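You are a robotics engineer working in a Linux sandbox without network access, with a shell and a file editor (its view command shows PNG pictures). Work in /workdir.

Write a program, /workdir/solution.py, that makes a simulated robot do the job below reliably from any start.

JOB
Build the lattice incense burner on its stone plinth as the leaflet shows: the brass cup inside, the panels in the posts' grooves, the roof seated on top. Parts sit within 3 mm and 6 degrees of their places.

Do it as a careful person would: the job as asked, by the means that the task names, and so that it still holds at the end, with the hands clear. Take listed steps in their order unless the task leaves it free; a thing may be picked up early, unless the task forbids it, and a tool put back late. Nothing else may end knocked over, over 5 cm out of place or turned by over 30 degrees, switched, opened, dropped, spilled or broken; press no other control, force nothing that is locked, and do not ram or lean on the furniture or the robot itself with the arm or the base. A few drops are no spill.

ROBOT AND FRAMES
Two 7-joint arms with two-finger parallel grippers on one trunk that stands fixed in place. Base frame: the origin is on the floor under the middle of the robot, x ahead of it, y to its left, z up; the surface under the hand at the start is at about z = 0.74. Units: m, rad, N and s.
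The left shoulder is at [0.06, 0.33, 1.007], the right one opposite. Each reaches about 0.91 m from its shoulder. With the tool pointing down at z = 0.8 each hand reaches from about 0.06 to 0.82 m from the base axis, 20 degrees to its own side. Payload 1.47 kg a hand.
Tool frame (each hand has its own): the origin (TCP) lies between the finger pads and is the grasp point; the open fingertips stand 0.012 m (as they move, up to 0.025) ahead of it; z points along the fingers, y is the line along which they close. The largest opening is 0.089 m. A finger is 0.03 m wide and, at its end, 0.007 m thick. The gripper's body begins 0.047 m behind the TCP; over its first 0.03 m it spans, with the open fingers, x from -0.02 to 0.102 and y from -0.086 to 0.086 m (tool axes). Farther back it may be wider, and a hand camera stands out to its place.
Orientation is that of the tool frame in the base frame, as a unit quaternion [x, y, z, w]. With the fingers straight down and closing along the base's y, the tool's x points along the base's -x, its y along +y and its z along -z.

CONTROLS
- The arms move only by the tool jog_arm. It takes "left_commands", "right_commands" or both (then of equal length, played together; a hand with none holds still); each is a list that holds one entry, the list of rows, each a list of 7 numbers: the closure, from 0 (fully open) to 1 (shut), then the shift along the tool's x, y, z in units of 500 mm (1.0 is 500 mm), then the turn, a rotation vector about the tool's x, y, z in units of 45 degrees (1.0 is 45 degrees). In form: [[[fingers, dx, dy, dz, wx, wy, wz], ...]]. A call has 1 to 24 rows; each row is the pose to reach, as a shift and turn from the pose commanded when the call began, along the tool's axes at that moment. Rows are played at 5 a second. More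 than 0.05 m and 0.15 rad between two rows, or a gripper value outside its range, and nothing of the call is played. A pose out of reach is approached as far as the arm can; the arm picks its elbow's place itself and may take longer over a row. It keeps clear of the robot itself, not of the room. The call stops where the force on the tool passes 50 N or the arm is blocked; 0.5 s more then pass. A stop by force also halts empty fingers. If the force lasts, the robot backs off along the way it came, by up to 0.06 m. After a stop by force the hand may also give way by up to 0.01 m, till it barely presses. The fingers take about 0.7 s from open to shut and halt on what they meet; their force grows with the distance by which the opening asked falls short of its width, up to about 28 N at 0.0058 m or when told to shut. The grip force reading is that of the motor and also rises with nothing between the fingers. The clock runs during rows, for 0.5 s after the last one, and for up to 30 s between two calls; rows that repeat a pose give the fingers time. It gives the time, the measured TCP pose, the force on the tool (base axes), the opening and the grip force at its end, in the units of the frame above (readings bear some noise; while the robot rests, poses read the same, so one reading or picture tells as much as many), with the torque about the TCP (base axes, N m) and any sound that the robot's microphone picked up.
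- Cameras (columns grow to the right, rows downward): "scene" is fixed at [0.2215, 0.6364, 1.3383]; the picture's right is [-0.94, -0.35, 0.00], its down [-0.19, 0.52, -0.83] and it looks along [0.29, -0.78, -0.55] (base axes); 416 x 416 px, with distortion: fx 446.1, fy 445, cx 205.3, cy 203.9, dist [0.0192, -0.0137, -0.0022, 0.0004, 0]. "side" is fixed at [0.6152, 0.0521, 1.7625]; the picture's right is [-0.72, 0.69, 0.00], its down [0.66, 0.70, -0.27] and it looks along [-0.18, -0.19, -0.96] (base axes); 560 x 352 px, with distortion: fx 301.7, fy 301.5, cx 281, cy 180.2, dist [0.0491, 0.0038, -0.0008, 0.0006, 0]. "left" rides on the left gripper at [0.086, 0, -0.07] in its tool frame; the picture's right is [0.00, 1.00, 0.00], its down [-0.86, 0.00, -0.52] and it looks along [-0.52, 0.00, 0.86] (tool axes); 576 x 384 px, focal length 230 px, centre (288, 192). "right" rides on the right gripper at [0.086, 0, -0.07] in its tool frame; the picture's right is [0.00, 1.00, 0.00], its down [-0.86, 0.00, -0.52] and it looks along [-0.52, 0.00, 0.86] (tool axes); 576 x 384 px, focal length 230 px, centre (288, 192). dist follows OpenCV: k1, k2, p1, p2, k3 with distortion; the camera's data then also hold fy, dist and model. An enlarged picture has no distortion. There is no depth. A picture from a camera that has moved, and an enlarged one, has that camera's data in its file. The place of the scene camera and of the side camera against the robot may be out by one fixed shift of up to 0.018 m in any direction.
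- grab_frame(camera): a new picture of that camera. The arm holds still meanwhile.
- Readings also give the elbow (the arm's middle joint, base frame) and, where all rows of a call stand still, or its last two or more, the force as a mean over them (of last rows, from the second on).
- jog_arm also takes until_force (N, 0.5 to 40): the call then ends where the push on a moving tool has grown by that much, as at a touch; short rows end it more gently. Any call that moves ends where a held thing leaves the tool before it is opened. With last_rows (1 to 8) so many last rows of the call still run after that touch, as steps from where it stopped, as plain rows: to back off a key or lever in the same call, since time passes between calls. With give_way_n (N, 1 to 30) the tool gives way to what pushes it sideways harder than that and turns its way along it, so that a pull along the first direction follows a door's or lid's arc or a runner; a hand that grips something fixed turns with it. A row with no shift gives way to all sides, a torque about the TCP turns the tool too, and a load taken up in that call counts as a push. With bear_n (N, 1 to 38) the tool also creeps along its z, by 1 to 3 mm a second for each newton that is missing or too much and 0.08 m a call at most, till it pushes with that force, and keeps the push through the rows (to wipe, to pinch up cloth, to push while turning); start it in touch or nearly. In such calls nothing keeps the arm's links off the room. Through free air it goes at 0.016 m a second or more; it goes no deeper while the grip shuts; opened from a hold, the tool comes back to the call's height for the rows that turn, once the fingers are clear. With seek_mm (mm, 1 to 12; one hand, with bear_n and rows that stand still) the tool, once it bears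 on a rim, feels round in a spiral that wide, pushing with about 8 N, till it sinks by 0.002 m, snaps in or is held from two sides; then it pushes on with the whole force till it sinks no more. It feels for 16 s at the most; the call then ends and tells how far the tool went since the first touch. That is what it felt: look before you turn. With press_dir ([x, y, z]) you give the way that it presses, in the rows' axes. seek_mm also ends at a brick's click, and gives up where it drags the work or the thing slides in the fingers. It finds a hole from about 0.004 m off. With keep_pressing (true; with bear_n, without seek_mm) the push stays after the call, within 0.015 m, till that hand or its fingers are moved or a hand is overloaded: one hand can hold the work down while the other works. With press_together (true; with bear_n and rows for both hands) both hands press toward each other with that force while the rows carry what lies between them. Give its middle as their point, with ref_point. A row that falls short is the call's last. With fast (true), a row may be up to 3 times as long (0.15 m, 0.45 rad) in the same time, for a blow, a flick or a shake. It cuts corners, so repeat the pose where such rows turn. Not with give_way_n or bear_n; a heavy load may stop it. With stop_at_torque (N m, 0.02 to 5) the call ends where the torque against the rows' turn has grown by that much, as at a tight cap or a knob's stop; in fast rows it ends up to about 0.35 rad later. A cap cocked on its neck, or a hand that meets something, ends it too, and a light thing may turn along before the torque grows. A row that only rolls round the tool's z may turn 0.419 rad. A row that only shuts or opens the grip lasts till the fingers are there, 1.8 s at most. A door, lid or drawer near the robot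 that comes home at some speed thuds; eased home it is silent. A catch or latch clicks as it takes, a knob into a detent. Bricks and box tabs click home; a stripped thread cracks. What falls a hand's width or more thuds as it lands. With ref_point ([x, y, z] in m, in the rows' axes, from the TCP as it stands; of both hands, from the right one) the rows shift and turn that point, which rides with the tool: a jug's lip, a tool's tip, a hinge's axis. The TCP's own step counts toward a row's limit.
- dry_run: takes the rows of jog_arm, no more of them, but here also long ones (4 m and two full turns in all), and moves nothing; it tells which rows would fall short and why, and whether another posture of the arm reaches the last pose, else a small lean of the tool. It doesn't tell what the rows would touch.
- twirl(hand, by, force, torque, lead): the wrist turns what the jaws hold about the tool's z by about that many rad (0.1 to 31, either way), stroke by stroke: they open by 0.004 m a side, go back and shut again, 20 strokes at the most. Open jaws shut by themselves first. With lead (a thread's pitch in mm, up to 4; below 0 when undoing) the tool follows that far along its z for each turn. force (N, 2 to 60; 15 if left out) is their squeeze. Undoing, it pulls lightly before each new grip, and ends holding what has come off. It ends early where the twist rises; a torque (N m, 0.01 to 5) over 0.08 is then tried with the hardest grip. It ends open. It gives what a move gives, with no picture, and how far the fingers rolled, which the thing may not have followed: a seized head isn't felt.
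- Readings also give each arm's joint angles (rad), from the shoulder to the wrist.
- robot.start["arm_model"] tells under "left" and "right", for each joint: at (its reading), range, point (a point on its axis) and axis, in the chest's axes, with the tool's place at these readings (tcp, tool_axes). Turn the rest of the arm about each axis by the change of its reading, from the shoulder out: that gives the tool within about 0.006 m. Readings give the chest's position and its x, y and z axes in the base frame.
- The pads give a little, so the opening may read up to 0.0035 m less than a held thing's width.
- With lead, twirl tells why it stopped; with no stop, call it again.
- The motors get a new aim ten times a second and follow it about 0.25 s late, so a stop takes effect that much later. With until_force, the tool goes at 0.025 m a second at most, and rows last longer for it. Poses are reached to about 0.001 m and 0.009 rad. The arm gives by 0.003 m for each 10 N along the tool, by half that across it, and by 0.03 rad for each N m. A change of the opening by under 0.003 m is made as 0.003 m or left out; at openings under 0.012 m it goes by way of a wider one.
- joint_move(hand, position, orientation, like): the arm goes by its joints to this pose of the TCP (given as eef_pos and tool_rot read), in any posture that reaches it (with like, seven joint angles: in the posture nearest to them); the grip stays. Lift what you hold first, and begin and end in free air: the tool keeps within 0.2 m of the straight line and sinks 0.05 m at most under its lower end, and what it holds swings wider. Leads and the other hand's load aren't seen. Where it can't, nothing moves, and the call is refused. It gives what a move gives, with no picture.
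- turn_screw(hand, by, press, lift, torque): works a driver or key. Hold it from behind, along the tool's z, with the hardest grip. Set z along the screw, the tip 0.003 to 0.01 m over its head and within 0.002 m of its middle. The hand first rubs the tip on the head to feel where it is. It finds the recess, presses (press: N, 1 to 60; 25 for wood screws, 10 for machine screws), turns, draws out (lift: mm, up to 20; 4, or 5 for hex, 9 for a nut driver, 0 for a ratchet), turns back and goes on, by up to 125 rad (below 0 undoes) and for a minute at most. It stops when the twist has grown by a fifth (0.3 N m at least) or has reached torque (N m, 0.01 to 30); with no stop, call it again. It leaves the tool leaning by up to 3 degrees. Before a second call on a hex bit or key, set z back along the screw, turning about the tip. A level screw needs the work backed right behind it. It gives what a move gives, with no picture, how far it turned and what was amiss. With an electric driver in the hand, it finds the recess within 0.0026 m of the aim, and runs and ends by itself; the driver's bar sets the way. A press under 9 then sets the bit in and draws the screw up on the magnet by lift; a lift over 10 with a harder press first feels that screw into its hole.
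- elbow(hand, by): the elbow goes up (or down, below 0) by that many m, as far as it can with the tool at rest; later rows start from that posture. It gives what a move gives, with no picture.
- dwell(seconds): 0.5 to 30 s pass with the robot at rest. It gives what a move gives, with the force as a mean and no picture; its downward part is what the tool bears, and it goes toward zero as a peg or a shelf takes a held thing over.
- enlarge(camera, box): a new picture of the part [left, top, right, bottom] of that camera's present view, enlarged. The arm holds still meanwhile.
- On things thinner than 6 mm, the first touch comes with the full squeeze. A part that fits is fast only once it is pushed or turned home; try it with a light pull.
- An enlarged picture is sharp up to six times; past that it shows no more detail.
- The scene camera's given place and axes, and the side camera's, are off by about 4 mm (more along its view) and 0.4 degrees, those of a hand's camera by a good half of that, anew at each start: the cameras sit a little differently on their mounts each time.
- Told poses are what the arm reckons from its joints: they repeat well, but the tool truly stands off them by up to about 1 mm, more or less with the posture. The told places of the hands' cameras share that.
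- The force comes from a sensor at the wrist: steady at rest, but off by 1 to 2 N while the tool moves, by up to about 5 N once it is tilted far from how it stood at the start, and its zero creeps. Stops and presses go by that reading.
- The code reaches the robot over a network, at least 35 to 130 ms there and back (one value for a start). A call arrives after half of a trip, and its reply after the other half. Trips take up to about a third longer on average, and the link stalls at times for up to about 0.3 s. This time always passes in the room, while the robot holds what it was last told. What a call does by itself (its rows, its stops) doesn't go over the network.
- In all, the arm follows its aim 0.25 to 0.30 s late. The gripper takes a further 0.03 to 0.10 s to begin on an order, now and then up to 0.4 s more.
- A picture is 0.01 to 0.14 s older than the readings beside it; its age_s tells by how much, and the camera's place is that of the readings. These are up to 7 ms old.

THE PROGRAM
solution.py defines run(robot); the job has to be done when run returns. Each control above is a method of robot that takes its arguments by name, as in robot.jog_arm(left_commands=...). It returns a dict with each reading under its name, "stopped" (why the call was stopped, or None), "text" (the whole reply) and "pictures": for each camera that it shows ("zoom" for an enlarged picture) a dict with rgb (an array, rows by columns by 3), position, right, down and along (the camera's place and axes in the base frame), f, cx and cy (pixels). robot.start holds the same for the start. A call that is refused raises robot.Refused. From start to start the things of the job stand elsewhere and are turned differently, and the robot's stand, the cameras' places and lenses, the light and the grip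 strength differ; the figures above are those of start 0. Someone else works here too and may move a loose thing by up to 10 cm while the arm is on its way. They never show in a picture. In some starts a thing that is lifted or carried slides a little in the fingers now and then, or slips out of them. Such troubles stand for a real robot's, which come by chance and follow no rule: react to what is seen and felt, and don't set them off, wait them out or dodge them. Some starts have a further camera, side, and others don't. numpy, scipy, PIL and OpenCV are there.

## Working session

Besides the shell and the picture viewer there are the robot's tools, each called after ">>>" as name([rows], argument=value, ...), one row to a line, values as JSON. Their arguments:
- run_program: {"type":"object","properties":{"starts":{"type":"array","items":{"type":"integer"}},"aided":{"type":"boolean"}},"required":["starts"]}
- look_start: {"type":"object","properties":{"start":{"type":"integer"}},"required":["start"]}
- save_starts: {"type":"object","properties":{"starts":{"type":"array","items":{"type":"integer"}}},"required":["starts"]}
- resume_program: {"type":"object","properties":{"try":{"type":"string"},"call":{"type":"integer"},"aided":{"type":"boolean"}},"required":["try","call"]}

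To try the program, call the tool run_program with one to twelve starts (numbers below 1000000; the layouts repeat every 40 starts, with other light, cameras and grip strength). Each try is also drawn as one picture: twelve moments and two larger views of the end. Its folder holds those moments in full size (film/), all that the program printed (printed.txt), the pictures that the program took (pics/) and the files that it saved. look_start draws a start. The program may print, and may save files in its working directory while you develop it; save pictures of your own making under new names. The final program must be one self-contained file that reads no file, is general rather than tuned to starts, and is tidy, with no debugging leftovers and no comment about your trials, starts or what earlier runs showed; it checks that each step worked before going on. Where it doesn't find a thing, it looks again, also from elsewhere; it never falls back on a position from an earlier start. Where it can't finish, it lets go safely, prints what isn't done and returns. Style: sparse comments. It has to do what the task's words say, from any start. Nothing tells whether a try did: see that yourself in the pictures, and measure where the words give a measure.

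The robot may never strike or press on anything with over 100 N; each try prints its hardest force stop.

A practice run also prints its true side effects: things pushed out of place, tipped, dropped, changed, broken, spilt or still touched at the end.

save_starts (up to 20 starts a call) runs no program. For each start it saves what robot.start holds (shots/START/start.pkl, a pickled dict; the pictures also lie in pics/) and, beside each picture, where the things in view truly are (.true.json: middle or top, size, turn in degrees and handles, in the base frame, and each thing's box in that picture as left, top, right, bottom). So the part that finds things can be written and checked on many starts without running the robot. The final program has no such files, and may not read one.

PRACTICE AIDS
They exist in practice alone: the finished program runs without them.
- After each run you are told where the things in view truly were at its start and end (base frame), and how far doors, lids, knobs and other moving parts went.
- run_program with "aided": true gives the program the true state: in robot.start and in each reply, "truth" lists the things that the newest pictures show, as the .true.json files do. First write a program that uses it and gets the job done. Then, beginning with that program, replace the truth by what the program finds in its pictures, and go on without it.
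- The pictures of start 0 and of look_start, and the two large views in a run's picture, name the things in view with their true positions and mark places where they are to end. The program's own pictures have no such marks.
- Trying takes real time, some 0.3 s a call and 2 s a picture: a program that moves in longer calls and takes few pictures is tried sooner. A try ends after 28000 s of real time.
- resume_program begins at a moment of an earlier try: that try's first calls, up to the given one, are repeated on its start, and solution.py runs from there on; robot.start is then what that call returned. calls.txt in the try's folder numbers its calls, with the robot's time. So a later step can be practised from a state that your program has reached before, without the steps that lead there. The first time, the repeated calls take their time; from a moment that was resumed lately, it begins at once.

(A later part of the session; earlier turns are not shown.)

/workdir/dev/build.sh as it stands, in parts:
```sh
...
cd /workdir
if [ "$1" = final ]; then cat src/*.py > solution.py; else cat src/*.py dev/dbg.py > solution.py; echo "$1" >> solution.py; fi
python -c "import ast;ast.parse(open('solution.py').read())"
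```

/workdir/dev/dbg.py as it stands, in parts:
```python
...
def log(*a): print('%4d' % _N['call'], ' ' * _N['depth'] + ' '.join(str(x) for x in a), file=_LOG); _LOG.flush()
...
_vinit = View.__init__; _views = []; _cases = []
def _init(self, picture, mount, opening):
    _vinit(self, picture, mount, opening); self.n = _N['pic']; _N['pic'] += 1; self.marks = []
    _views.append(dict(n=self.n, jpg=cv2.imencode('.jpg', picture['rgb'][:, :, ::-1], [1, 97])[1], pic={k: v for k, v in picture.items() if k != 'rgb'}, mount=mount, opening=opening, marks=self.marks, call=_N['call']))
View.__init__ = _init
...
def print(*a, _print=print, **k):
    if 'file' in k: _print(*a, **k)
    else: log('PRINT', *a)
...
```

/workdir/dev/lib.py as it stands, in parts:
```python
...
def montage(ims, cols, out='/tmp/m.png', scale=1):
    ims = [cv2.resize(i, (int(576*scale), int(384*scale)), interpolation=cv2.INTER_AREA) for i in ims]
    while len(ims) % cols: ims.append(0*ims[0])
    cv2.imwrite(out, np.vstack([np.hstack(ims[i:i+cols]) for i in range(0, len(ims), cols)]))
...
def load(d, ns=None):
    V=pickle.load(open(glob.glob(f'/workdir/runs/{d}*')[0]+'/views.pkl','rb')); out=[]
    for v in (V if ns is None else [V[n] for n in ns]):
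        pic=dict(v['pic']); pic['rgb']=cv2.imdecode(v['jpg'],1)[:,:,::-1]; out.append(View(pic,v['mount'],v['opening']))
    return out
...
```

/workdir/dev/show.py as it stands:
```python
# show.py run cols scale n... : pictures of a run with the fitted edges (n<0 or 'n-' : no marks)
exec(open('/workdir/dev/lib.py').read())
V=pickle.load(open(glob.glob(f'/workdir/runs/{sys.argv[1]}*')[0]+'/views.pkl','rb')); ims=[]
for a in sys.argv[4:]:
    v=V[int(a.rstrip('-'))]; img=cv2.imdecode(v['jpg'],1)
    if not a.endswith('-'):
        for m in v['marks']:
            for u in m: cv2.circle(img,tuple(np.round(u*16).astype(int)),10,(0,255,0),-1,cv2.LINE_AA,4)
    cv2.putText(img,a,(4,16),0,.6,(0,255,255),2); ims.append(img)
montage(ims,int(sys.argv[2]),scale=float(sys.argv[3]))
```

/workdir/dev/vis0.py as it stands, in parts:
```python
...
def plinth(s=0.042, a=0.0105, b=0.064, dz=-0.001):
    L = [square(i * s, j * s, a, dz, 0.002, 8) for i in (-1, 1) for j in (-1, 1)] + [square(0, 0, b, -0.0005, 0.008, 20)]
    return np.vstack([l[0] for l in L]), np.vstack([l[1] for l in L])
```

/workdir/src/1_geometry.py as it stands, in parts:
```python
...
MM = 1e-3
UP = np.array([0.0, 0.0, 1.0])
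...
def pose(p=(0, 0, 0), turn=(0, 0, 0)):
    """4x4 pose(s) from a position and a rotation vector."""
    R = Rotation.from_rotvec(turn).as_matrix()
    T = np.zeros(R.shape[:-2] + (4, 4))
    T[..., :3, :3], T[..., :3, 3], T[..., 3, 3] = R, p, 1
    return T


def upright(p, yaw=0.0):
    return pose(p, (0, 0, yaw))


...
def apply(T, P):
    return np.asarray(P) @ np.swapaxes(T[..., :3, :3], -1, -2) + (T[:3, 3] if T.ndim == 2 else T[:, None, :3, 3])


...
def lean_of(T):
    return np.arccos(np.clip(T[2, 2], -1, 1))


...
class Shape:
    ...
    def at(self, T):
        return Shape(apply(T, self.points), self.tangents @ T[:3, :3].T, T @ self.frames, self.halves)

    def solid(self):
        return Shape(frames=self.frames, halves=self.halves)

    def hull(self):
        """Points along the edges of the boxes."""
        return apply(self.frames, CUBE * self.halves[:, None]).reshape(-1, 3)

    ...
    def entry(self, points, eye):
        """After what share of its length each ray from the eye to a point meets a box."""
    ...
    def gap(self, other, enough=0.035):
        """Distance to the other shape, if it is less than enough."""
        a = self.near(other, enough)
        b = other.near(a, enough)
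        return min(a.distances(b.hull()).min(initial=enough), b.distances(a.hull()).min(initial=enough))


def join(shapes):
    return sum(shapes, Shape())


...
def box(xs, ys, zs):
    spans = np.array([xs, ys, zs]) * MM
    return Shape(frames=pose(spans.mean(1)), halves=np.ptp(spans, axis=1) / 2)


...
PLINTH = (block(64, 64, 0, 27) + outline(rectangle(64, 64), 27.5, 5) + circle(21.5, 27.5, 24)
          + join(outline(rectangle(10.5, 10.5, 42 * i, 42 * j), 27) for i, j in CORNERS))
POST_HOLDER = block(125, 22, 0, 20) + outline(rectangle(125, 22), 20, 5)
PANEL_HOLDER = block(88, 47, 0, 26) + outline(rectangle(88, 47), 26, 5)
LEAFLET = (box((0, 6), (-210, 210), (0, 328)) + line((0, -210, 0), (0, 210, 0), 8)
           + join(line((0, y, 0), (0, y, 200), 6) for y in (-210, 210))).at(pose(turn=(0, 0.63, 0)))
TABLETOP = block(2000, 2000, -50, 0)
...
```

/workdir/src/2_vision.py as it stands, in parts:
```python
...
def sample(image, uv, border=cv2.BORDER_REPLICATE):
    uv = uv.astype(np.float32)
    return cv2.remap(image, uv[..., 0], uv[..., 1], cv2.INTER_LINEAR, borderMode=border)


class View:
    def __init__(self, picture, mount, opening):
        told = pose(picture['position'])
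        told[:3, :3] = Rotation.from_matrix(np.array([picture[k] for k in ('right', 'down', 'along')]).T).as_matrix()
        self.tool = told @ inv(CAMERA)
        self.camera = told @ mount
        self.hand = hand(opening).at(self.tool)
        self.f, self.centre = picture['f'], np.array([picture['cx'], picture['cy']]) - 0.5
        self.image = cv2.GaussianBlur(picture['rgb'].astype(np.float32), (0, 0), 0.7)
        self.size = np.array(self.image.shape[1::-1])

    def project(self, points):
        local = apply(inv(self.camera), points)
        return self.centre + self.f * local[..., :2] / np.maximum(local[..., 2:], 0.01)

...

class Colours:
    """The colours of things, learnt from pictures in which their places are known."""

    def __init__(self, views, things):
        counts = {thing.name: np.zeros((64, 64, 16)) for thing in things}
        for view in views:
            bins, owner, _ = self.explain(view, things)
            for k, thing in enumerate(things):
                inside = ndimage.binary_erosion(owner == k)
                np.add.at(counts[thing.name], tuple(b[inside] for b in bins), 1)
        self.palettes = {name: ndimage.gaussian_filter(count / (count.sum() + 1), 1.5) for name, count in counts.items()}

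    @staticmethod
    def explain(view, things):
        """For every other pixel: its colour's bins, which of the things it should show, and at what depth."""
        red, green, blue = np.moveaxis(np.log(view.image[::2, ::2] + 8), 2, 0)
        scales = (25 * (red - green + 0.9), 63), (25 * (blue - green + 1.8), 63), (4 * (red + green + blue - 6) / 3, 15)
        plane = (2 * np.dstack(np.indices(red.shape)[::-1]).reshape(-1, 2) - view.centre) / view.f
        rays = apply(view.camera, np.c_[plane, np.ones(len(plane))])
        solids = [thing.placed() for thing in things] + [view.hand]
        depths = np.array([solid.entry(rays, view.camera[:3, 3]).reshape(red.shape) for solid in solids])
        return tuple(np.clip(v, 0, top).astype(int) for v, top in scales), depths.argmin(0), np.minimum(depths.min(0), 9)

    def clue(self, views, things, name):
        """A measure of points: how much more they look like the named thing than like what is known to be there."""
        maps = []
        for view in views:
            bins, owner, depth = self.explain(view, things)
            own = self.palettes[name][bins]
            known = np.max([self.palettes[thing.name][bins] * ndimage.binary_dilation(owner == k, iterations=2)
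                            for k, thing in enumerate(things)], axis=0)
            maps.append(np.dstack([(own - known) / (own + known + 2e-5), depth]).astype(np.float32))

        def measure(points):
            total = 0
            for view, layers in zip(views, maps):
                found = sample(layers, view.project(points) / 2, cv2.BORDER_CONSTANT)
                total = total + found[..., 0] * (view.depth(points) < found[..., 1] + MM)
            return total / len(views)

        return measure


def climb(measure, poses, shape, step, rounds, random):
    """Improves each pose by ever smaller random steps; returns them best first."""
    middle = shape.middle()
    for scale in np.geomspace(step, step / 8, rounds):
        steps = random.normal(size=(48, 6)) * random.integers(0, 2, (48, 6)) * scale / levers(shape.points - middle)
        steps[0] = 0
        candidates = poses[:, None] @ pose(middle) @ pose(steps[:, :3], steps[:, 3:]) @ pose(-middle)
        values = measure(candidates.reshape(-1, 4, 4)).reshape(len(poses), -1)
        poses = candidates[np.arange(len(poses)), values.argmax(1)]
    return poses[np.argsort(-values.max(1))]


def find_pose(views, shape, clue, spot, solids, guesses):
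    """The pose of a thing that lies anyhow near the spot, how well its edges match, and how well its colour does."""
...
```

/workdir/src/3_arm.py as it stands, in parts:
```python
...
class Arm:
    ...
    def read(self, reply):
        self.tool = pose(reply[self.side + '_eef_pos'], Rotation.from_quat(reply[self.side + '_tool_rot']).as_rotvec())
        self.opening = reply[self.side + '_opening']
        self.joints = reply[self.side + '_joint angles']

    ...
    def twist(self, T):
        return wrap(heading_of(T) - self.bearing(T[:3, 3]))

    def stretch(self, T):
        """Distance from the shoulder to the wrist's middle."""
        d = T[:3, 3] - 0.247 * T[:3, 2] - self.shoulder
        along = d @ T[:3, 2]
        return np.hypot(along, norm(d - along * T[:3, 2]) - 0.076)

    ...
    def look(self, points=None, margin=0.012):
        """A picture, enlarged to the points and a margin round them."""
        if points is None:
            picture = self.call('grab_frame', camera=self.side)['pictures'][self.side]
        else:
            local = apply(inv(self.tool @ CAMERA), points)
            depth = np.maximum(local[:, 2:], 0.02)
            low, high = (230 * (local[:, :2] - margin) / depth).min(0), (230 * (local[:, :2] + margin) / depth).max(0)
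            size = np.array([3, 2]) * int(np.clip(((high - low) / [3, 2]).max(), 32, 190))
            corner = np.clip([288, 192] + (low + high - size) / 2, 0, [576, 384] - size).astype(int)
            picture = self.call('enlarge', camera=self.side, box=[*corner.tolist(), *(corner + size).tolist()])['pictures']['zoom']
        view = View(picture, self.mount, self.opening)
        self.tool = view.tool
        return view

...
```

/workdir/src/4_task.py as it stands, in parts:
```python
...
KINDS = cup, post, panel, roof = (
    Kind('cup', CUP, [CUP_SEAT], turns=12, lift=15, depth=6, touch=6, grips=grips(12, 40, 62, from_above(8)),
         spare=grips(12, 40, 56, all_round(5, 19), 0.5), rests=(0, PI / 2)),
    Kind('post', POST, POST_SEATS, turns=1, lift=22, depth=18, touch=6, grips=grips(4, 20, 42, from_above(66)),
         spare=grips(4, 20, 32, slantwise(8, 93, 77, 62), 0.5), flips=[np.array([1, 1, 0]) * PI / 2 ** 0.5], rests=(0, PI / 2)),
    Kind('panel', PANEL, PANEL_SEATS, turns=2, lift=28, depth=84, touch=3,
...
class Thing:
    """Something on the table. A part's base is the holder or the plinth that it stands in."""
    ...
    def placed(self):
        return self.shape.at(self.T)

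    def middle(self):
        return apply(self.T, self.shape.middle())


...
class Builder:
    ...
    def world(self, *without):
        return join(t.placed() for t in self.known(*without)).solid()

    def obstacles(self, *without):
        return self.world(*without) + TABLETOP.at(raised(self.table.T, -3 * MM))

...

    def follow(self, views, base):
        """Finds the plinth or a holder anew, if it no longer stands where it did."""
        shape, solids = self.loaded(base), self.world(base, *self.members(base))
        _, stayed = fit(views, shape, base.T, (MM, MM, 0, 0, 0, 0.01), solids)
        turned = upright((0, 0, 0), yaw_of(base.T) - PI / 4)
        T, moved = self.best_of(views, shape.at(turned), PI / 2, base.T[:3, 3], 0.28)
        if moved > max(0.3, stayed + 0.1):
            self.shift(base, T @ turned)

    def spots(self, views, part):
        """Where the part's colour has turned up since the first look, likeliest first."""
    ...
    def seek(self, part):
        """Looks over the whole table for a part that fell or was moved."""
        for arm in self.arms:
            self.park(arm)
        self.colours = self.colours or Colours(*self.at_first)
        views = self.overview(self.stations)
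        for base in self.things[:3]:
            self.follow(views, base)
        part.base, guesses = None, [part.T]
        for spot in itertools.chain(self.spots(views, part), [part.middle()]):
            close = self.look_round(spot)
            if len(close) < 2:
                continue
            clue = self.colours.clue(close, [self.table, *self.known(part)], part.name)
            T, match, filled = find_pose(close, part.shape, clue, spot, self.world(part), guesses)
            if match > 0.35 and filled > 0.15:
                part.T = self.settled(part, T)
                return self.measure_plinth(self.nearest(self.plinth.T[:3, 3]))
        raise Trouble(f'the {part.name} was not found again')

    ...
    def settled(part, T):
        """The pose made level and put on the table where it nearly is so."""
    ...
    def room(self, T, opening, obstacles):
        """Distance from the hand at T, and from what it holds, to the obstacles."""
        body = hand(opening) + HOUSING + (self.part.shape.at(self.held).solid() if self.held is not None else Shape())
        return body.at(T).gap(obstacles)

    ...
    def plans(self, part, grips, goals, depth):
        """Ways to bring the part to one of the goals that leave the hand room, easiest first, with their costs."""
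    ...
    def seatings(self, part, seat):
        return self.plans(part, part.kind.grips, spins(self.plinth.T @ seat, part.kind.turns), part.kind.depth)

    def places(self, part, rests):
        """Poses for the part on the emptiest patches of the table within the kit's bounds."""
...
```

View /tmp/m.png

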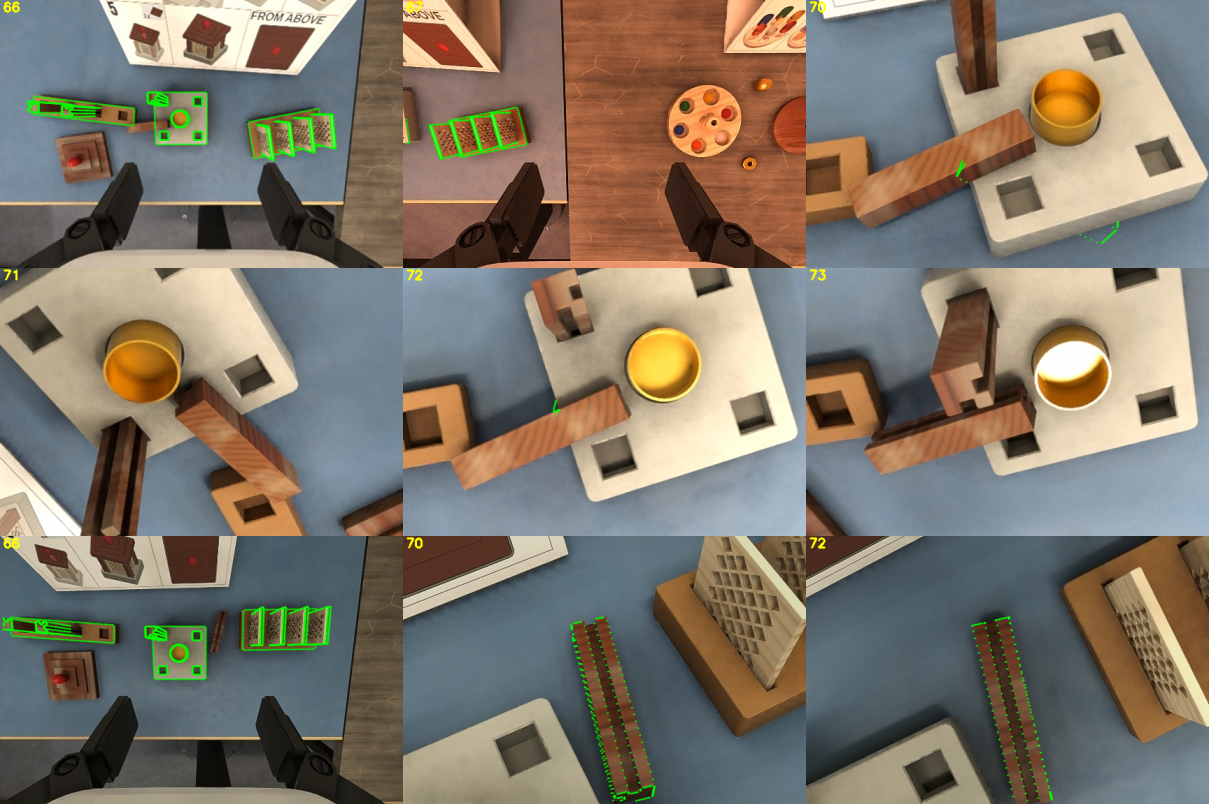

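```bash
cd /workdir; cat >> dev/lib.py <<'EOF'
SHAPES={'table':TABLETOP,'plinth':PLINTH,'post holder':POST_HOLDER,'panel holder':PANEL_HOLDER,'leaflet':LEAFLET,**{k.name:k.shape for k in KINDS}}
KIND={k.name:k for k in KINDS}
class Fake: pass
def case(d,k):
    """builder with the state of the k-th search of a run"""
    dd=glob.glob(f'/workdir/runs/{d}*')[0]; c=pickle.load(open(dd+'/cases.pkl','rb'))[k]
    r=Fake(); r.start=pickle.load(open('/workdir/shots/%d/start.pkl'%(int(dd.split('start')[1])%40),'rb')); B=Builder(r)
    B.things=[Thing(n,SHAPES[n],T,KIND.get(n)) for n,T in c['things']]; B.plinth=B.things[0]
    part=Thing(c['name'],SHAPES[c['name']],c['guess'],KIND[c['name']]); B.things.append(part); B.parts=[t for t in B.things if t.kind]
    B.area=c['area']; B.at_first=load(d,range(len(c['views']))),[Thing(n,SHAPES[n],T) for n,T in c['first']]
    return B,part,c
EOF
cat > dev/k3.py <<'EOF'
exec(open('/workdir/dev/lib.py').read())
d=sys.argv[1]; B,part,c=case(d,int(sys.argv[2])); C=Colours(*B.at_first); ims=[]
things=[B.table,*B.known(part)]
for v in load(d,[c['views'][2],c['views'][5]]+c['spots'][0]['views'][:3:2]):
    bins,owner,depth=C.explain(v,things); own=C.palettes[part.name][bins]
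    known=np.max([C.palettes[t.name][bins]*ndimage.binary_dilation(owner==k,iterations=2) for k,t in enumerate(things)],axis=0)
    e=(own-known)/(own+known+2e-5)
    ims+=[np.clip(v.image,0,255).astype(np.uint8)[:,:,::-1],cv2.cvtColor((128+127*e).astype(np.uint8),8),cv2.cvtColor(np.clip((np.log10(own+1e-9)+7)*50,0,255).astype(np.uint8),8)]
montage(ims,3,scale=.6)
EOF
python dev/k3.py 022_start18 1
```

```text
(no output)
```

View /tmp/m.png

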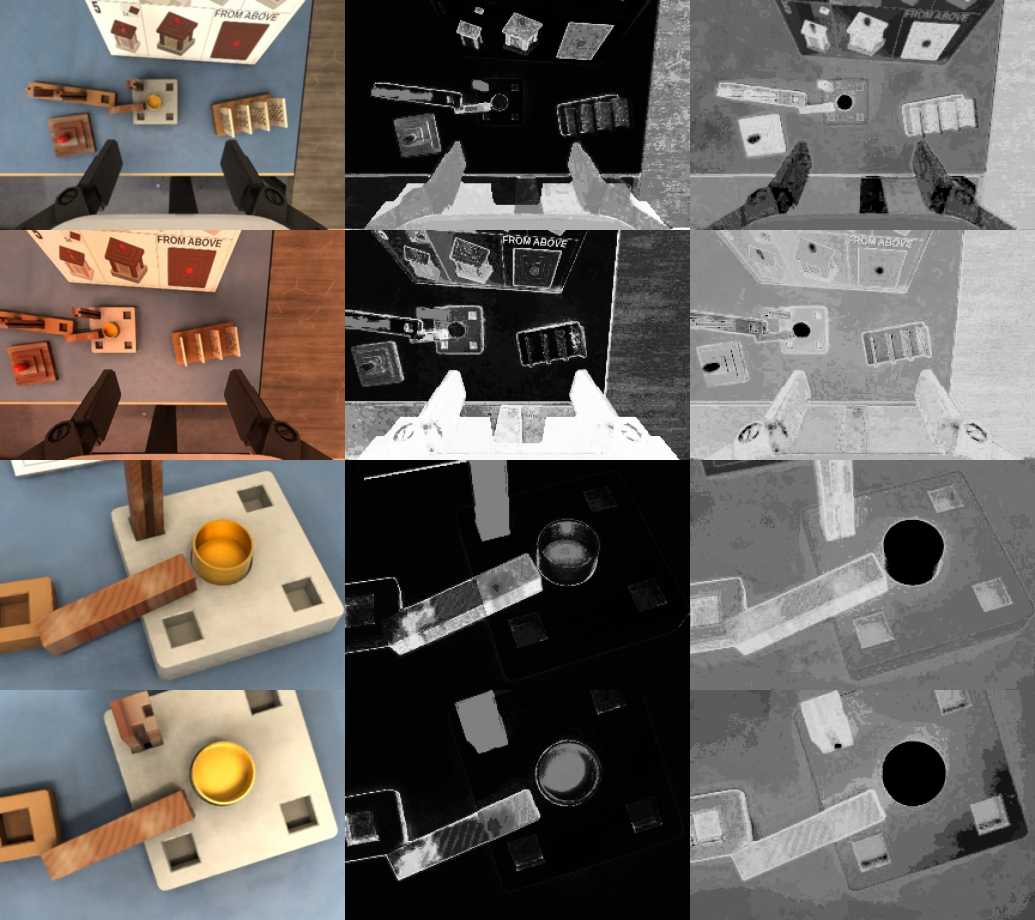

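```bash
cd /workdir; python - <<'EOF'
s=open('src/2_vision.py').read()
a=s.index('class Colours:'); b=s.index('def climb(')
s=s[:a]+'''class Colours:
    """The colours of things, learnt from pictures in which their places are known. The first thing is the table."""

    def __init__(self, views, things):
        layouts = [self.layout(view, things)[0] for view in views]
        self.casts = {side: np.median(np.concatenate([self.logs(view)[owner == 0] for view, owner in zip(views, layouts)
                                                      if view.side == side]), axis=0) for side in ('left', 'right')}
        counts = {thing.name: np.zeros((64, 64, 20)) for thing in things}
        for view, owner in zip(views, layouts):
            for k, thing in enumerate(things):
                inside = ndimage.binary_erosion(owner == k)
                np.add.at(counts[thing.name], tuple(b[inside] for b in self.bins(view)), 1)
        self.palettes = {name: ndimage.gaussian_filter(count / (count.sum() + 1), 1.8) for name, count in counts.items()}

    @staticmethod
    def logs(view):
        return np.log(view.image[::2, ::2] + 8)

    def bins(self, view):
        red, green, blue = np.moveaxis(self.logs(view) - self.casts[view.side], 2, 0)
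        scales = (25 * (red - green + 0.6), 63), (25 * (blue - green + 2), 63), (4 * (red + green + blue + 8) / 3, 19)
        return tuple(np.clip(value, 0, top).astype(int) for value, top in scales)

    @staticmethod
    def layout(view, things):
        """For every other pixel: which of the things it should show, if any, and at what depth."""
        rows, columns = view.image[::2, ::2].shape[:2]
        plane = (2 * np.dstack(np.indices((rows, columns))[::-1]).reshape(-1, 2) - view.centre) / view.f
        rays = apply(view.camera, np.c_[plane, np.ones(len(plane))])
        depths = [solid.entry(rays, view.camera[:3, 3]) for solid in [thing.placed() for thing in things] + [view.hand]]
        depths = np.reshape(depths + [np.full(len(rays), 9)], (-1, rows, columns))
        return depths.argmin(0), depths.min(0)

    def clue(self, views, things, name, hidden=0.0):
        """A measure of points, -1 to 1: how much more they look like the named thing than like what is known."""
        maps = []
        for view in views:
            bins, (owner, depth) = self.bins(view), self.layout(view, things)
            own = self.palettes[name][bins]
            known = np.max([self.palettes[thing.name][bins] * ndimage.binary_dilation(owner == k, iterations=2)
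                            for k, thing in enumerate(things)], axis=0)
            maps.append(np.dstack([(own - known) / (own + known + 2e-5), depth]).astype(np.float32))

        def measure(points):
            total = 0
            for view, layers in zip(views, maps):
                found = sample(layers, view.project(points) / 2, cv2.BORDER_CONSTANT)
                total = total + np.where(view.depth(points) < found[..., 1] + MM, found[..., 0], hidden)
            return total / len(views)

        return measure


'''+s[b:]
s=s.replace('''    def __init__(self, picture, mount, opening):
        told''','''    def __init__(self, picture, mount, opening, side):
        self.side, told = side, pose(picture['position'])
        told''').replace('''        told = pose(picture['position'])
''','',1) if False else s
s=s.replace('''    def __init__(self, picture, mount, opening):
        told = pose(picture['position'])
''','''    def __init__(self, picture, mount, opening, side):
        self.side, told = side, pose(picture['position'])
''')
open('src/2_vision.py','w').write(s)
s=open('src/3_arm.py').read()
s=s.replace("View(picture, self.mount, self.opening)","View(picture, self.mount, self.opening, self.side)")
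open('src/3_arm.py','w').write(s)
s=open('src/4_task.py').read()
s=s.replace('''        self.colours = self.colours or Colours(*self.at_first)
''','''        self.colours = self.colours or self.learn_colours()
''')
s=s.replace('''    def follow(self, views, base):''','''    def learn_colours(self):
        views, (table, *things) = self.at_first
        patch = box(*np.transpose(self.area) / MM, (-50, 0))
        return Colours(views, [Thing(table.name, patch, table.T), *things])

    def follow(self, views, base):''')
s=s.replace("[self.table, *self.known(part)], part.name)\n            T,","[self.table, *self.known(part)], part.name, -0.3)\n            T,")
s=s.replace("filled > 0.15","filled > 0.1")
open('src/4_task.py','w').write(s)
s=open('dev/dbg.py').read()
s=s.replace("def _init(self, picture, mount, opening):\n    _vinit(self, picture, mount, opening)","def _init(self, picture, mount, opening, side):\n    _vinit(self, picture, mount, opening, side)").replace("opening=opening, marks","opening=opening, side=side, marks")
open('dev/dbg.py','w').write(s)
s=open('dev/lib.py').read()
s=s.replace("out.append(View(pic,v['mount'],v['opening']))","out.append(View(pic,v['mount'],v['opening'],v.get('side') or side_of(V,v)))")
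s+='''
def side_of(V,v):
    if not (v['mount']==np.eye(4)).all():
        first=[]
        for w in V:
            if not (w['mount']==np.eye(4)).all() and not any((w['mount']==f).all() for f in first): first.append(w['mount'])
        return 'right' if (v['mount']==first[0]).all() else 'left'
    return 'left' if v['n']<3 else 'right'
'''
open('dev/lib.py','w').write(s)
EOF
cat > dev/k4.py <<'EOF'
# re-run the finder on stored cases
exec(open('/workdir/dev/lib.py').read())
from multiprocessing import Pool
def job(a):
    d,k=a; B,part,c=case(d,k); B.colours=B.learn_colours(); sp=c['spots'][0]; V=load(d,sp['views'])
    s=next(B.spots(load(d,c['views']),part))
    T,q,f=find_pose(V,part.shape,B.colours.clue(V,[B.table,*B.known(part)],part.name,-0.3),sp['spot'],B.world(part),[part.T])
    m=apply(T,part.kind.middle); t=min([t for t in sp['truth'] if part.name in t['name'] and 'holder' not in t['name']] or [dict(centre=np.nan,tilt=0)],key=lambda t:norm(t['centre']-m))
    return '%s %d %s spot err %.0f q %.2f f %.2f err %s lean %.0f true %d'%(d,k,part.name,norm(s-t['centre'])*1e3,q,f,np.round((m-t['centre'])*1e3,1),np.degrees(lean_of(T)),t['tilt'])
jobs=[]
for dd in sorted(sum((glob.glob(f'/workdir/runs/{a}*') for a in sys.argv[1:]),[])):
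    seen=[]
    for k,c in enumerate(pickle.load(open(dd+'/cases.pkl','rb'))):
        if c['spots'] and not any(norm(c['spots'][0]['spot']-x)<.02 for x in seen): jobs.append((dd.split('/')[-1],k)); seen.append(c['spots'][0]['spot'])
with Pool(4) as p: print('\n'.join(p.map(job,jobs)))
EOF
nproc; OMP_NUM_THREADS=1 python dev/k4.py 022
cat > dev/k5.py <<'EOF'
exec(open('/workdir/dev/lib.py').read())
B,part,c=case(sys.argv[1],int(sys.argv[2])); part.T=B.settled(part,c['spots'][-1]['found'][0]); around=B.obstacles(); out=[]
print(part.T, B.area)
for f in part.kind.flips:
  for g in part.kind.spare:
    T=part.T@f@g.T; r=min(B.room(T@pose(-b*UP),g.gape,around) for b in (0,.03,.06)) if T[2,2]<-.3 else 0
    if r>0.0005: out.append((r*1e3,np.arctan2(T[2,0],-T[2,2]),T[2,1],*T[:3,3]*1e3,*[x for a in B.arms for x in (a.twist(T),a.stretch(T))]))
print(np.array(sorted(out)[::-1][:14]))
for rests in part.kind.rests: print(len(B.places(part,rests)), len(list(itertools.islice(B.plans(part,part.kind.spare,B.places(part,rests),.02),50))))
EOF
python dev/k5.py 022_start22 1; grep -n DRY runs/022_start22/log.txt | head -5
```

```text
2
022_start17 0 cup spot err 7 q 0.89 f 0.82 err [-0.2 -0.  -0.8] lean 1 true 0
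022_start17 1 post spot err 12 q 0.79 f 0.79 err [ 0.1 -0.8  0.1] lean 180 true 0
022_start17 2 panel spot err 30 q 0.81 f 0.77 err [-0.3 -0.4  0.3] lean 68 true 68
022_start17 3 panel spot err 25 q 0.83 f 0.86 err [ 0.2 -0.  -0.1] lean 90 true 90
022_start17 4 roof spot err 26 q 0.83 f 0.92 err [ 1.  -1.2  0.3] lean 142 true 142
022_start18 0 cup spot err 6 q 0.84 f 0.68 err [-0.6  0.4 -0.2] lean 1 true 0
022_start18 1 post spot err 28 q 0.75 f 0.72 err [-1.6 -0.1 -0.1] lean 83 true 83
022_start22 0 cup spot err 2 q 0.84 f 0.89 err [-0.2  0.7 -1.9] lean 47 true 47
022_start22 1 post spot err 25 q 0.74 f 0.95 err [ 0.5  0.  -1.3] lean 90 true 90
022_start23 0 cup spot err 4 q 0.83 f 0.93 err [ 1.  -0.2 -1.1] lean 3 true 0
022_start23 1 post spot err 12 q 0.74 f 0.83 err [-0.8 -0.1 -0.1] lean 180 true 0
022_start23 2 panel spot err 13 q 0.80 f 0.69 err [0.  0.5 0.1] lean 46 true 46
022_start23 3 roof spot err 54 q 0.85 f 0.91 err [ 0.2 -0.1 -0.2] lean 142 true 142
[[ 0.219  0.     0.976  0.642]
 [ 0.976  0.    -0.219  0.026]
 [-0.     1.    -0.     0.75 ]
 [ 0.     0.     0.     1.   ]] (array([ 0.511, -0.218]), array([0.746, 0.521]))
[[  2.566   0.     -0.    701.716  12.632 767.859  -2.903   0.64    2.431   0.651]
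 [  2.566  -0.      0.    701.716  12.632 767.859   0.239   0.64   -0.711   0.651]
 [  1.252   0.     -0.    695.862  13.945 767.859  -2.901   0.634   2.425   0.647]
 [  1.252  -0.      0.    695.862  13.945 767.859   0.241   0.634  -0.716   0.647]
 [  0.517   0.     -0.    717.329   9.133 767.859  -2.908   0.655   2.445   0.664]
 [  0.517  -0.      0.    717.329   9.133 767.859   0.234   0.655  -0.697   0.664]]
96 0
192 0
```

```bash
cd /workdir; cat > dev/k6.py <<'EOF'
# share of random flat poses that the planner can pick up
exec(open('/workdir/dev/lib.py').read())
from multiprocessing import Pool
sys.path.insert(0,'dev'); from layouts import layout
def make(s,kind,rng):
    r=Fake(); r.start=pickle.load(open(f'shots/{s}/start.pkl','rb')); B=Builder(r)
    C,posts,panels,c,ro=layout(s); B.plinth=Thing('plinth',PLINTH,upright((*C,.74))); B.things=[B.plinth]
    for k,L in zip(KINDS,([c],posts,panels,[ro])):
        new=[Thing(k.name,k.shape,upright((*t['centre'][:2],t['foot_top_z'][0]),np.radians(t['yaw'])),k) for t in L]; B.parts+=new
        if len(new)==4:
            P=np.array([t.T[:2,3] for t in new]); d=np.linalg.svd(P-P.mean(0))[2][0]
            B.things.append(Thing('h',POST_HOLDER if k is post else PANEL_HOLDER,upright((*P.mean(0),.74),np.arctan2(d[1],d[0]))))
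    B.things+=B.parts; h=B.world().hull()[:,:2]; B.area=h.min(0),h.max(0)
    B.things.append(Thing('leaflet',LEAFLET,upright((C[0]+.14,C[1],.74))))
    n=rng.integers(len(kind.seats))
    for k in KINDS:
        ps=sorted([p for p in B.parts if p.kind is k],key=lambda p:norm(p.T[:2,3]-C))
        for i,(p,seat) in enumerate(zip(ps,k.seats)):
            if k is kind and i==n: return B,p,seat
            p.seat=seat; p.T=B.plinth.T@seat; p.base=B.plinth
def job(i):
    rng=np.random.default_rng(i); kind=KIND[sys.argv[1]]
    while True:
        s=int(rng.integers(40))
        if len(layout(s)[1])==4==len(layout(s)[2]): break
    B,p,seat=make(s,kind,rng); a,b=p.T[:2,3],B.plinth.T[:2,3]
    rests=kind.rests[0 if kind is panel else 1]
    while True:
        xy=a+(b-a)*rng.random()+rng.normal(0,.06,2); p.T=upright((*xy,0),rng.uniform(0,7))@rests[rng.integers(len(rests))]
        if kind is cup: p.T=B.settled(p,p.T)
        if p.placed().gap(B.world(p))>0.0005: break
    res='none'
    if next(B.seatings(p,seat),None): res='direct'
    else:
        for j,r in enumerate(kind.rests):
            if next(B.plans(p,kind.spare,B.places(p,r),.02),None): res='rest%d'%j; break
    if res=='none' and hasattr(B,'drags') and next(B.drags(p),None): res='drag'
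    return res,p.placed().gap(B.world(p)),min(norm(p.middle()-x.shoulder) for x in B.arms)
if __name__=='__main__':
  with Pool(2) as pool: R=pool.map(job,range(int(sys.argv[2])))
  import collections; print(sys.argv[1],collections.Counter(r[0] for r in R)); print([(round(r[1]*1e3),round(r[2]*1e3)) for r in R if r[0]=='none'])
EOF
export OMP_NUM_THREADS=1; time python dev/k6.py post 60; time python dev/k6.py panel 60; python dev/k6.py cup 30
```

```text
post Counter({'rest0': 33, 'none': 20, 'rest1': 7})
[(35, 842), (9, 660), (11, 666), (8, 675), (14, 644), (1, 613), (3, 670), (1, 701), (14, 749), (7, 719), (1, 727), (26, 917), (11, 787), (8, 657), (20, 674), (6, 812), (12, 788), (1, 729), (2, 746), (3, 763)]
panel Counter({'direct': 38, 'rest0': 13, 'none': 9})
[(16, 720), (13, 767), (15, 678), (1, 515), (15, 516), (16, 783), (6, 666), (24, 782), (4, 630)]
cup Counter({'rest0': 15, 'rest1': 9, 'none': 6})
[(5, 627), (1, 708), (21, 588), (18, 796), (14, 629), (13, 670)]
real	0m22.965s
user	0m43.170s
sys	0m0.733s

real	0m11.312s
user	0m19.783s
sys	0m0.873s
```

```bash
cd /workdir; awk '$1>=375 && $1<=530' runs/022_start17/log.txt | grep -v "fit follow\|best_of\|fit check_seat" | cut -c1-200 | awk '/DRY/{n++; if(n>3 && n%15) next} 1' | head -70; python dev/show.py 022_start17 3 0.7 134 138 139 140 152 154
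```

```text
 375  POSE panel [132, 133, 134, 135, 136] (569.0 -175.9 741.9|-1.1 68.2) q 0.82 filled 0.60 truth minus believed [ 0.25  0.37 -0.26] yaw -1 tilt 68 2s
 375  > measure_plinth [-0.8 -0.1  0.1  1.9  0.2  1.1 -0.8] [-1.9 -0.4  2.3  1.8  0.2  1.1 -1.7]
 377   fit measure_plinth ? pic [137] q 0.78 (540.3 -40.4 739.9|-0.0 0.0) d [-0.04  0.41 -0.72  0.    0.   -1.87]
 377 > install [-0.8 -0.1  0.1  1.9  0.2  1.1 -0.8] [-1.8  0.2  2.3  2.3 -0.3  0.5  0.2]
 377  > move_aside [-0.8 -0.1  0.1  1.9  0.2  1.1 -0.8] [-1.8  0.2  2.3  2.3 -0.3  0.5  0.2]
 378   > take right panel (569.0 -175.9 742.4|-1.1 68.2) tilt -0.01 slope 0.00 twist -1.98 stretch 0.475 cost 2.2 -> (469.8 -352.7 742.5|90.0 90.0) tilt 0.37
 380    move right {'until_force': 8} to (570.2 -122.7 845.2|-91.1 179.5) err [ 0.43 -0.59  0.15] 2 mrad open 88.8  
 381    fit locate PANEL pic [138] q 0.98 (568.8 -176.7 742.0|-1.1 68.3) d [-0.18  0.24 -0.45 -0.86  0.24 -0.33]
 381    LOCATE panel truth minus believed [ 0.43  1.13 -0.32] yaw -1 tilt 68 (568.8 -176.7 742.0|-1.1 68.3)
 383    move right {'until_force': 6} to (569.9 -122.9 784.7|-91.1 179.5) err [ 0.49 -0.69 -0.6 ] 3 mrad open 88.8  
 384    fit locate PANEL pic [139] q 0.92 (568.8 -176.5 741.8|-1.0 68.2) d [-0.07  0.21 -0.09  1.1   0.68  1.04]
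 384    LOCATE panel truth minus believed [ 0.51  0.92 -0.23] yaw -1 tilt 68 (568.8 -176.5 741.8|-1.0 68.2)
 390   > set_down [-0.8 -0.1  0.1  1.9  0.2  1.1 -0.8] [-2.   0.3  1.6  2.8 -1.5  0.2  1.1]
 391    move right {'until_force': 4} to (404.1 -352.7 756.6|0.0 158.8) err [ 0.81 -0.31  5.98] 4 mrad open 72.8  stopped in row 16 (right hand): TOUCH
 391    > release [-0.8 -0.1  0.1  1.9  0.2  1.1 -0.8] [-1.7  0.4  1.3  2.7 -1.8  0.3  1.3]
 393 > install [-0.8 -0.1  0.1  1.9  0.2  1.1 -0.8] [-2.2  0.5  1.9  2.8 -1.3  0.3  0.9]
 394  DRY right hand would fall short: row 5, 6, 7, 8, 9, 10 (row 5: the arm would meet the robot's body; short by 0.079 m and 0.0 rad; another posture of the arm reaches the last pose)
 394  > park [-0.8 -0.1  0.1  1.9  0.2  1.1 -0.8] [-2.2  0.5  1.9  2.8 -1.3  0.3  0.9]
 397   JOINT_MOVE right [-0.93 -0.09  0.23  1.89  0.24  1.12 -0.78]
 398  DRY right hand would fall short: row 5, 6, 7, 8, 12, 13, 14, 15 (row 5: the arm would meet the robot's body; short by 0.069 m and 0.0 rad; another posture of the arm reaches the last pose)
 399  DRY right hand would fall short: row 6, 13, 14, 15 (row 6: the arm would meet the robot's body; short by 0.017 m and 0.0 rad; another posture of the arm reaches the last pose)
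 411  DRY right hand would fall short: row 5, 6, 7, 8, 11, 12, 13, 14, 15 (row 5: the arm would meet the robot's body; short by 0.069 m and 0.0 rad; another posture of the arm reaches the last pose)
 416  > park [-0.8 -0.1  0.1  1.9  0.2  1.1 -0.8] [-0.9 -0.1  0.2  1.9  0.2  1.1 -0.8]
 419   JOINT_MOVE left [-0.77 -0.08  0.08  1.89  0.22  1.11 -0.76]
 428  > move_aside [-0.8 -0.1  0.1  1.9  0.2  1.1 -0.8] [-0.9 -0.1  0.2  1.9  0.2  1.1 -0.8]
 429   > take right panel (470.6 -353.0 742.5|90.0 90.0) tilt -0.00 slope -0.00 twist 0.07 stretch 0.277 cost 2.2 -> (469.8 -352.7 742.5|90.0 90.0) tilt 0.00
 430    move right {} to (412.1 -353.0 817.9|-0.0 180.0) err [-0.06 -0.6  -2.65] 7 mrad open 88.8  
 431    fit locate PANEL pic [140] q 0.12 (467.3 -362.1 742.5|84.3 90.0) d [  0.01  -1.     0.01  -0.04  -0.05 -20.11]
 431    LOCATE panel truth minus believed [ 26.94 -51.    -0.5 ] yaw 90 tilt 90 (470.6 -353.0 742.5|90.0 90.0)
 431    ! TROUBLE the panel is not where it was
 431   ! TROUBLE the panel is not where it was
 431  ! TROUBLE the panel is not where it was
 431 > let_go [-0.8 -0.1  0.1  1.9  0.2  1.1 -0.8] [-0.7 -0.1  0.6  2.7  0.1  0.6 -0.2]
 431 > seek [-0.8 -0.1  0.1  1.9  0.2  1.1 -0.8] [-0.7 -0.1  0.6  2.7  0.1  0.6 -0.2]
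 431  > park [-0.8 -0.1  0.1  1.9  0.2  1.1 -0.8] [-0.7 -0.1  0.6  2.7  0.1  0.6 -0.2]
 434   JOINT_MOVE left [-0.77 -0.09  0.08  1.89  0.22  1.11 -0.76]
 434  > park [-0.8 -0.1  0.1  1.9  0.2  1.1 -0.8] [-0.7 -0.1  0.6  2.7  0.1  0.6 -0.2]
 437   JOINT_MOVE right [-0.77 -0.08  0.09  1.89  0.22  1.11 -0.76]
 450  SPOT [ 482.29 -406.73  743.  ] truth minus believed [-15.29 -20.27  -1.  ] yaw 90 tilt 90
 450  > look_round [-0.6 -0.1 -0.1  1.9  0.2  1.1 -0.7] [-0.2  0.2  0.8  1.7 -0.4  1.   0.8]
 451   DRY right hand would fall short: row 6 (row 6: the arm would meet the robot's body; short by 0.033 m and 0.052 rad; no clear posture reaches the last pose from here; it does with the tool turne
 463  POSE panel [147, 148, 149, 150] (425.7 -426.9 741.9|-90.3 90.1) q 0.83 filled 0.46 truth minus believed [-0.16  0.04  0.13] yaw 90 tilt 90 2s
 463  > measure_plinth [-0.6 -0.1 -0.1  1.9  0.2  1.1 -0.7] [-0.1 -0.1  0.2  2.3 -0.1  1.  -1.5]
 465   fit measure_plinth ? pic [151] q 0.77 (540.1 -40.4 739.6|0.0 0.0) d [-0.14  0.03 -0.29 -0.    0.    0.51]
 465 > install [-0.6 -0.1 -0.1  1.9  0.2  1.1 -0.7] [ 0.  -0.2  0.5  2.3  0.1  0.5 -0.1]
 466  > take right panel (508.7 -427.2 742.5|-90.3 90.0) tilt 0.87 slope 0.00 twist 0.25 stretch 0.197 cost 2.2 -> (540.1 -82.4 767.6|0.0 0.0) tilt -0.70
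 468   fit locate PANEL pic [152] q 0.95 (509.1 -427.0 742.2|-90.3 90.0) d [ 0.48  0.21 -0.23  0.12  0.59 -0.24]
 468   LOCATE panel truth minus believed [-0.64 -0.17 -0.27] yaw 90 tilt 90 (509.1 -427.0 742.2|-90.3 90.0)
 470   move right {'until_force': 6} to (432.0 -426.7 763.4|-0.3 130.1) err [ 0.08 -0.13 -0.2 ] 3 mrad open 88.8  
 471   fit locate PANEL pic [153] q 0.89 (508.8 -427.1 742.4|-90.3 90.2) d [-0.33 -0.13  0.05  0.08 -3.27  0.05]
 471   LOCATE panel truth minus believed [-0.31 -0.04 -0.33] yaw 90 tilt 90 (508.8 -427.1 742.4|-90.3 90.2)
 474  > put (540.1 -82.4 767.6|0.0 0.0) twist 1.06 stretch 0.591
 477   > sight [-0.6 -0.1 -0.1  1.9  0.2  1.1 -0.7] [ 0.5  0.7  0.3  1.2 -0.7  1.8 -0.7]
 478    TRUTH panel truth minus believed [-0.08  0.14 -0.52] yaw 180 tilt 0 (540.1 -82.1 879.0|-0.2 0.1)
 479    TRUTH panel truth minus believed [ 0.42 -0.01 -0.59] yaw 180 tilt 0 (539.6 -82.0 879.1|-0.2 0.1)
 479    fit fit_burner ? pic [154, 155] q 0.77 (539.5 -40.7 739.4|-0.1 0.0) d [-0.61 -0.27 -0.18  0.   -0.   -1.26]
 483    fit fit_burner ? pic [156] q 0.70 (540.7 -40.8 740.5|-0.1 0.0) d [-0.33  1.4   1.04 -0.   -0.   -0.71]
 483    fit measure_held PANEL pic [154, 157] q 0.68 (539.5 -82.5 878.0|-0.8 0.5) d [ -1.09  -0.24  -0.95   1.7   -7.32 -10.33]
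 483    fit measure_held PANEL pic [154, 157] q 0.68 (539.5 -82.5 878.0|-1.0 0.5) d [-0.06 -0.13  0.02  0.48 -0.99 -2.9 ]
 484   > sight [-0.5 -0.6  0.4  2.5  0.8  1.2  1.6] [ 0.5  0.7  0.3  1.2 -0.7  1.8 -0.7]
 485    TRUTH panel truth minus believed [-0.33  1.39  0.33] yaw -180 tilt 1 (539.3 -82.5 857.2|-0.2 0.2)
 486    TRUTH panel truth minus believed [-0.39  1.24 -0.02] yaw -180 tilt 1 (539.4 -82.4 857.5|-0.3 0.2)
 486    fit fit_burner ? pic [158, 159] q 0.76 (540.1 -40.2 739.5|-0.1 0.0) d [ 0.58  0.46  0.11 -0.   -0.   -1.07]
 488    fit fit_burner ? pic [160] q 0.68 (540.4 -40.1 740.8|-0.1 0.0) d [ 0.29  0.08 -0.28 -0.   -0.    0.3 ]
 488    fit measure_held PANEL pic [158, 161] q 0.70 (539.5 -82.2 857.5|-0.4 0.1) d [-0.01 -0.18  0.06  0.04 -2.23 -1.82]
 488    fit measure_held PANEL pic [158, 161] q 0.70 (539.5 -82.2 857.5|-0.5 0.1) d [ 0.02 -0.08 -0.    0.19  0.05 -2.23]
 490   move right {'until_force': 3} to (539.6 -60.0 921.5|90.3 139.2) err [-0.53  0.14  0.17] 1 mrad open 72.8  
 491   move right {'until_force': 8} to (539.6 -60.0 870.0|90.3 139.2) err [ 0.17 -0.26 -0.5 ] 2 mrad open 72.8  
 492   move right {'until_force': 7} to (539.6 -60.0 862.6|90.3 139.2) err [-0.13  0.54  1.95] 3 mrad open 72.8  
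 492   > sight [-0.5 -0.6  0.4  2.5  0.8  1.2  1.6] [ 0.5  0.8  0.3  1.3 -0.7  1.7 -0.6]
```

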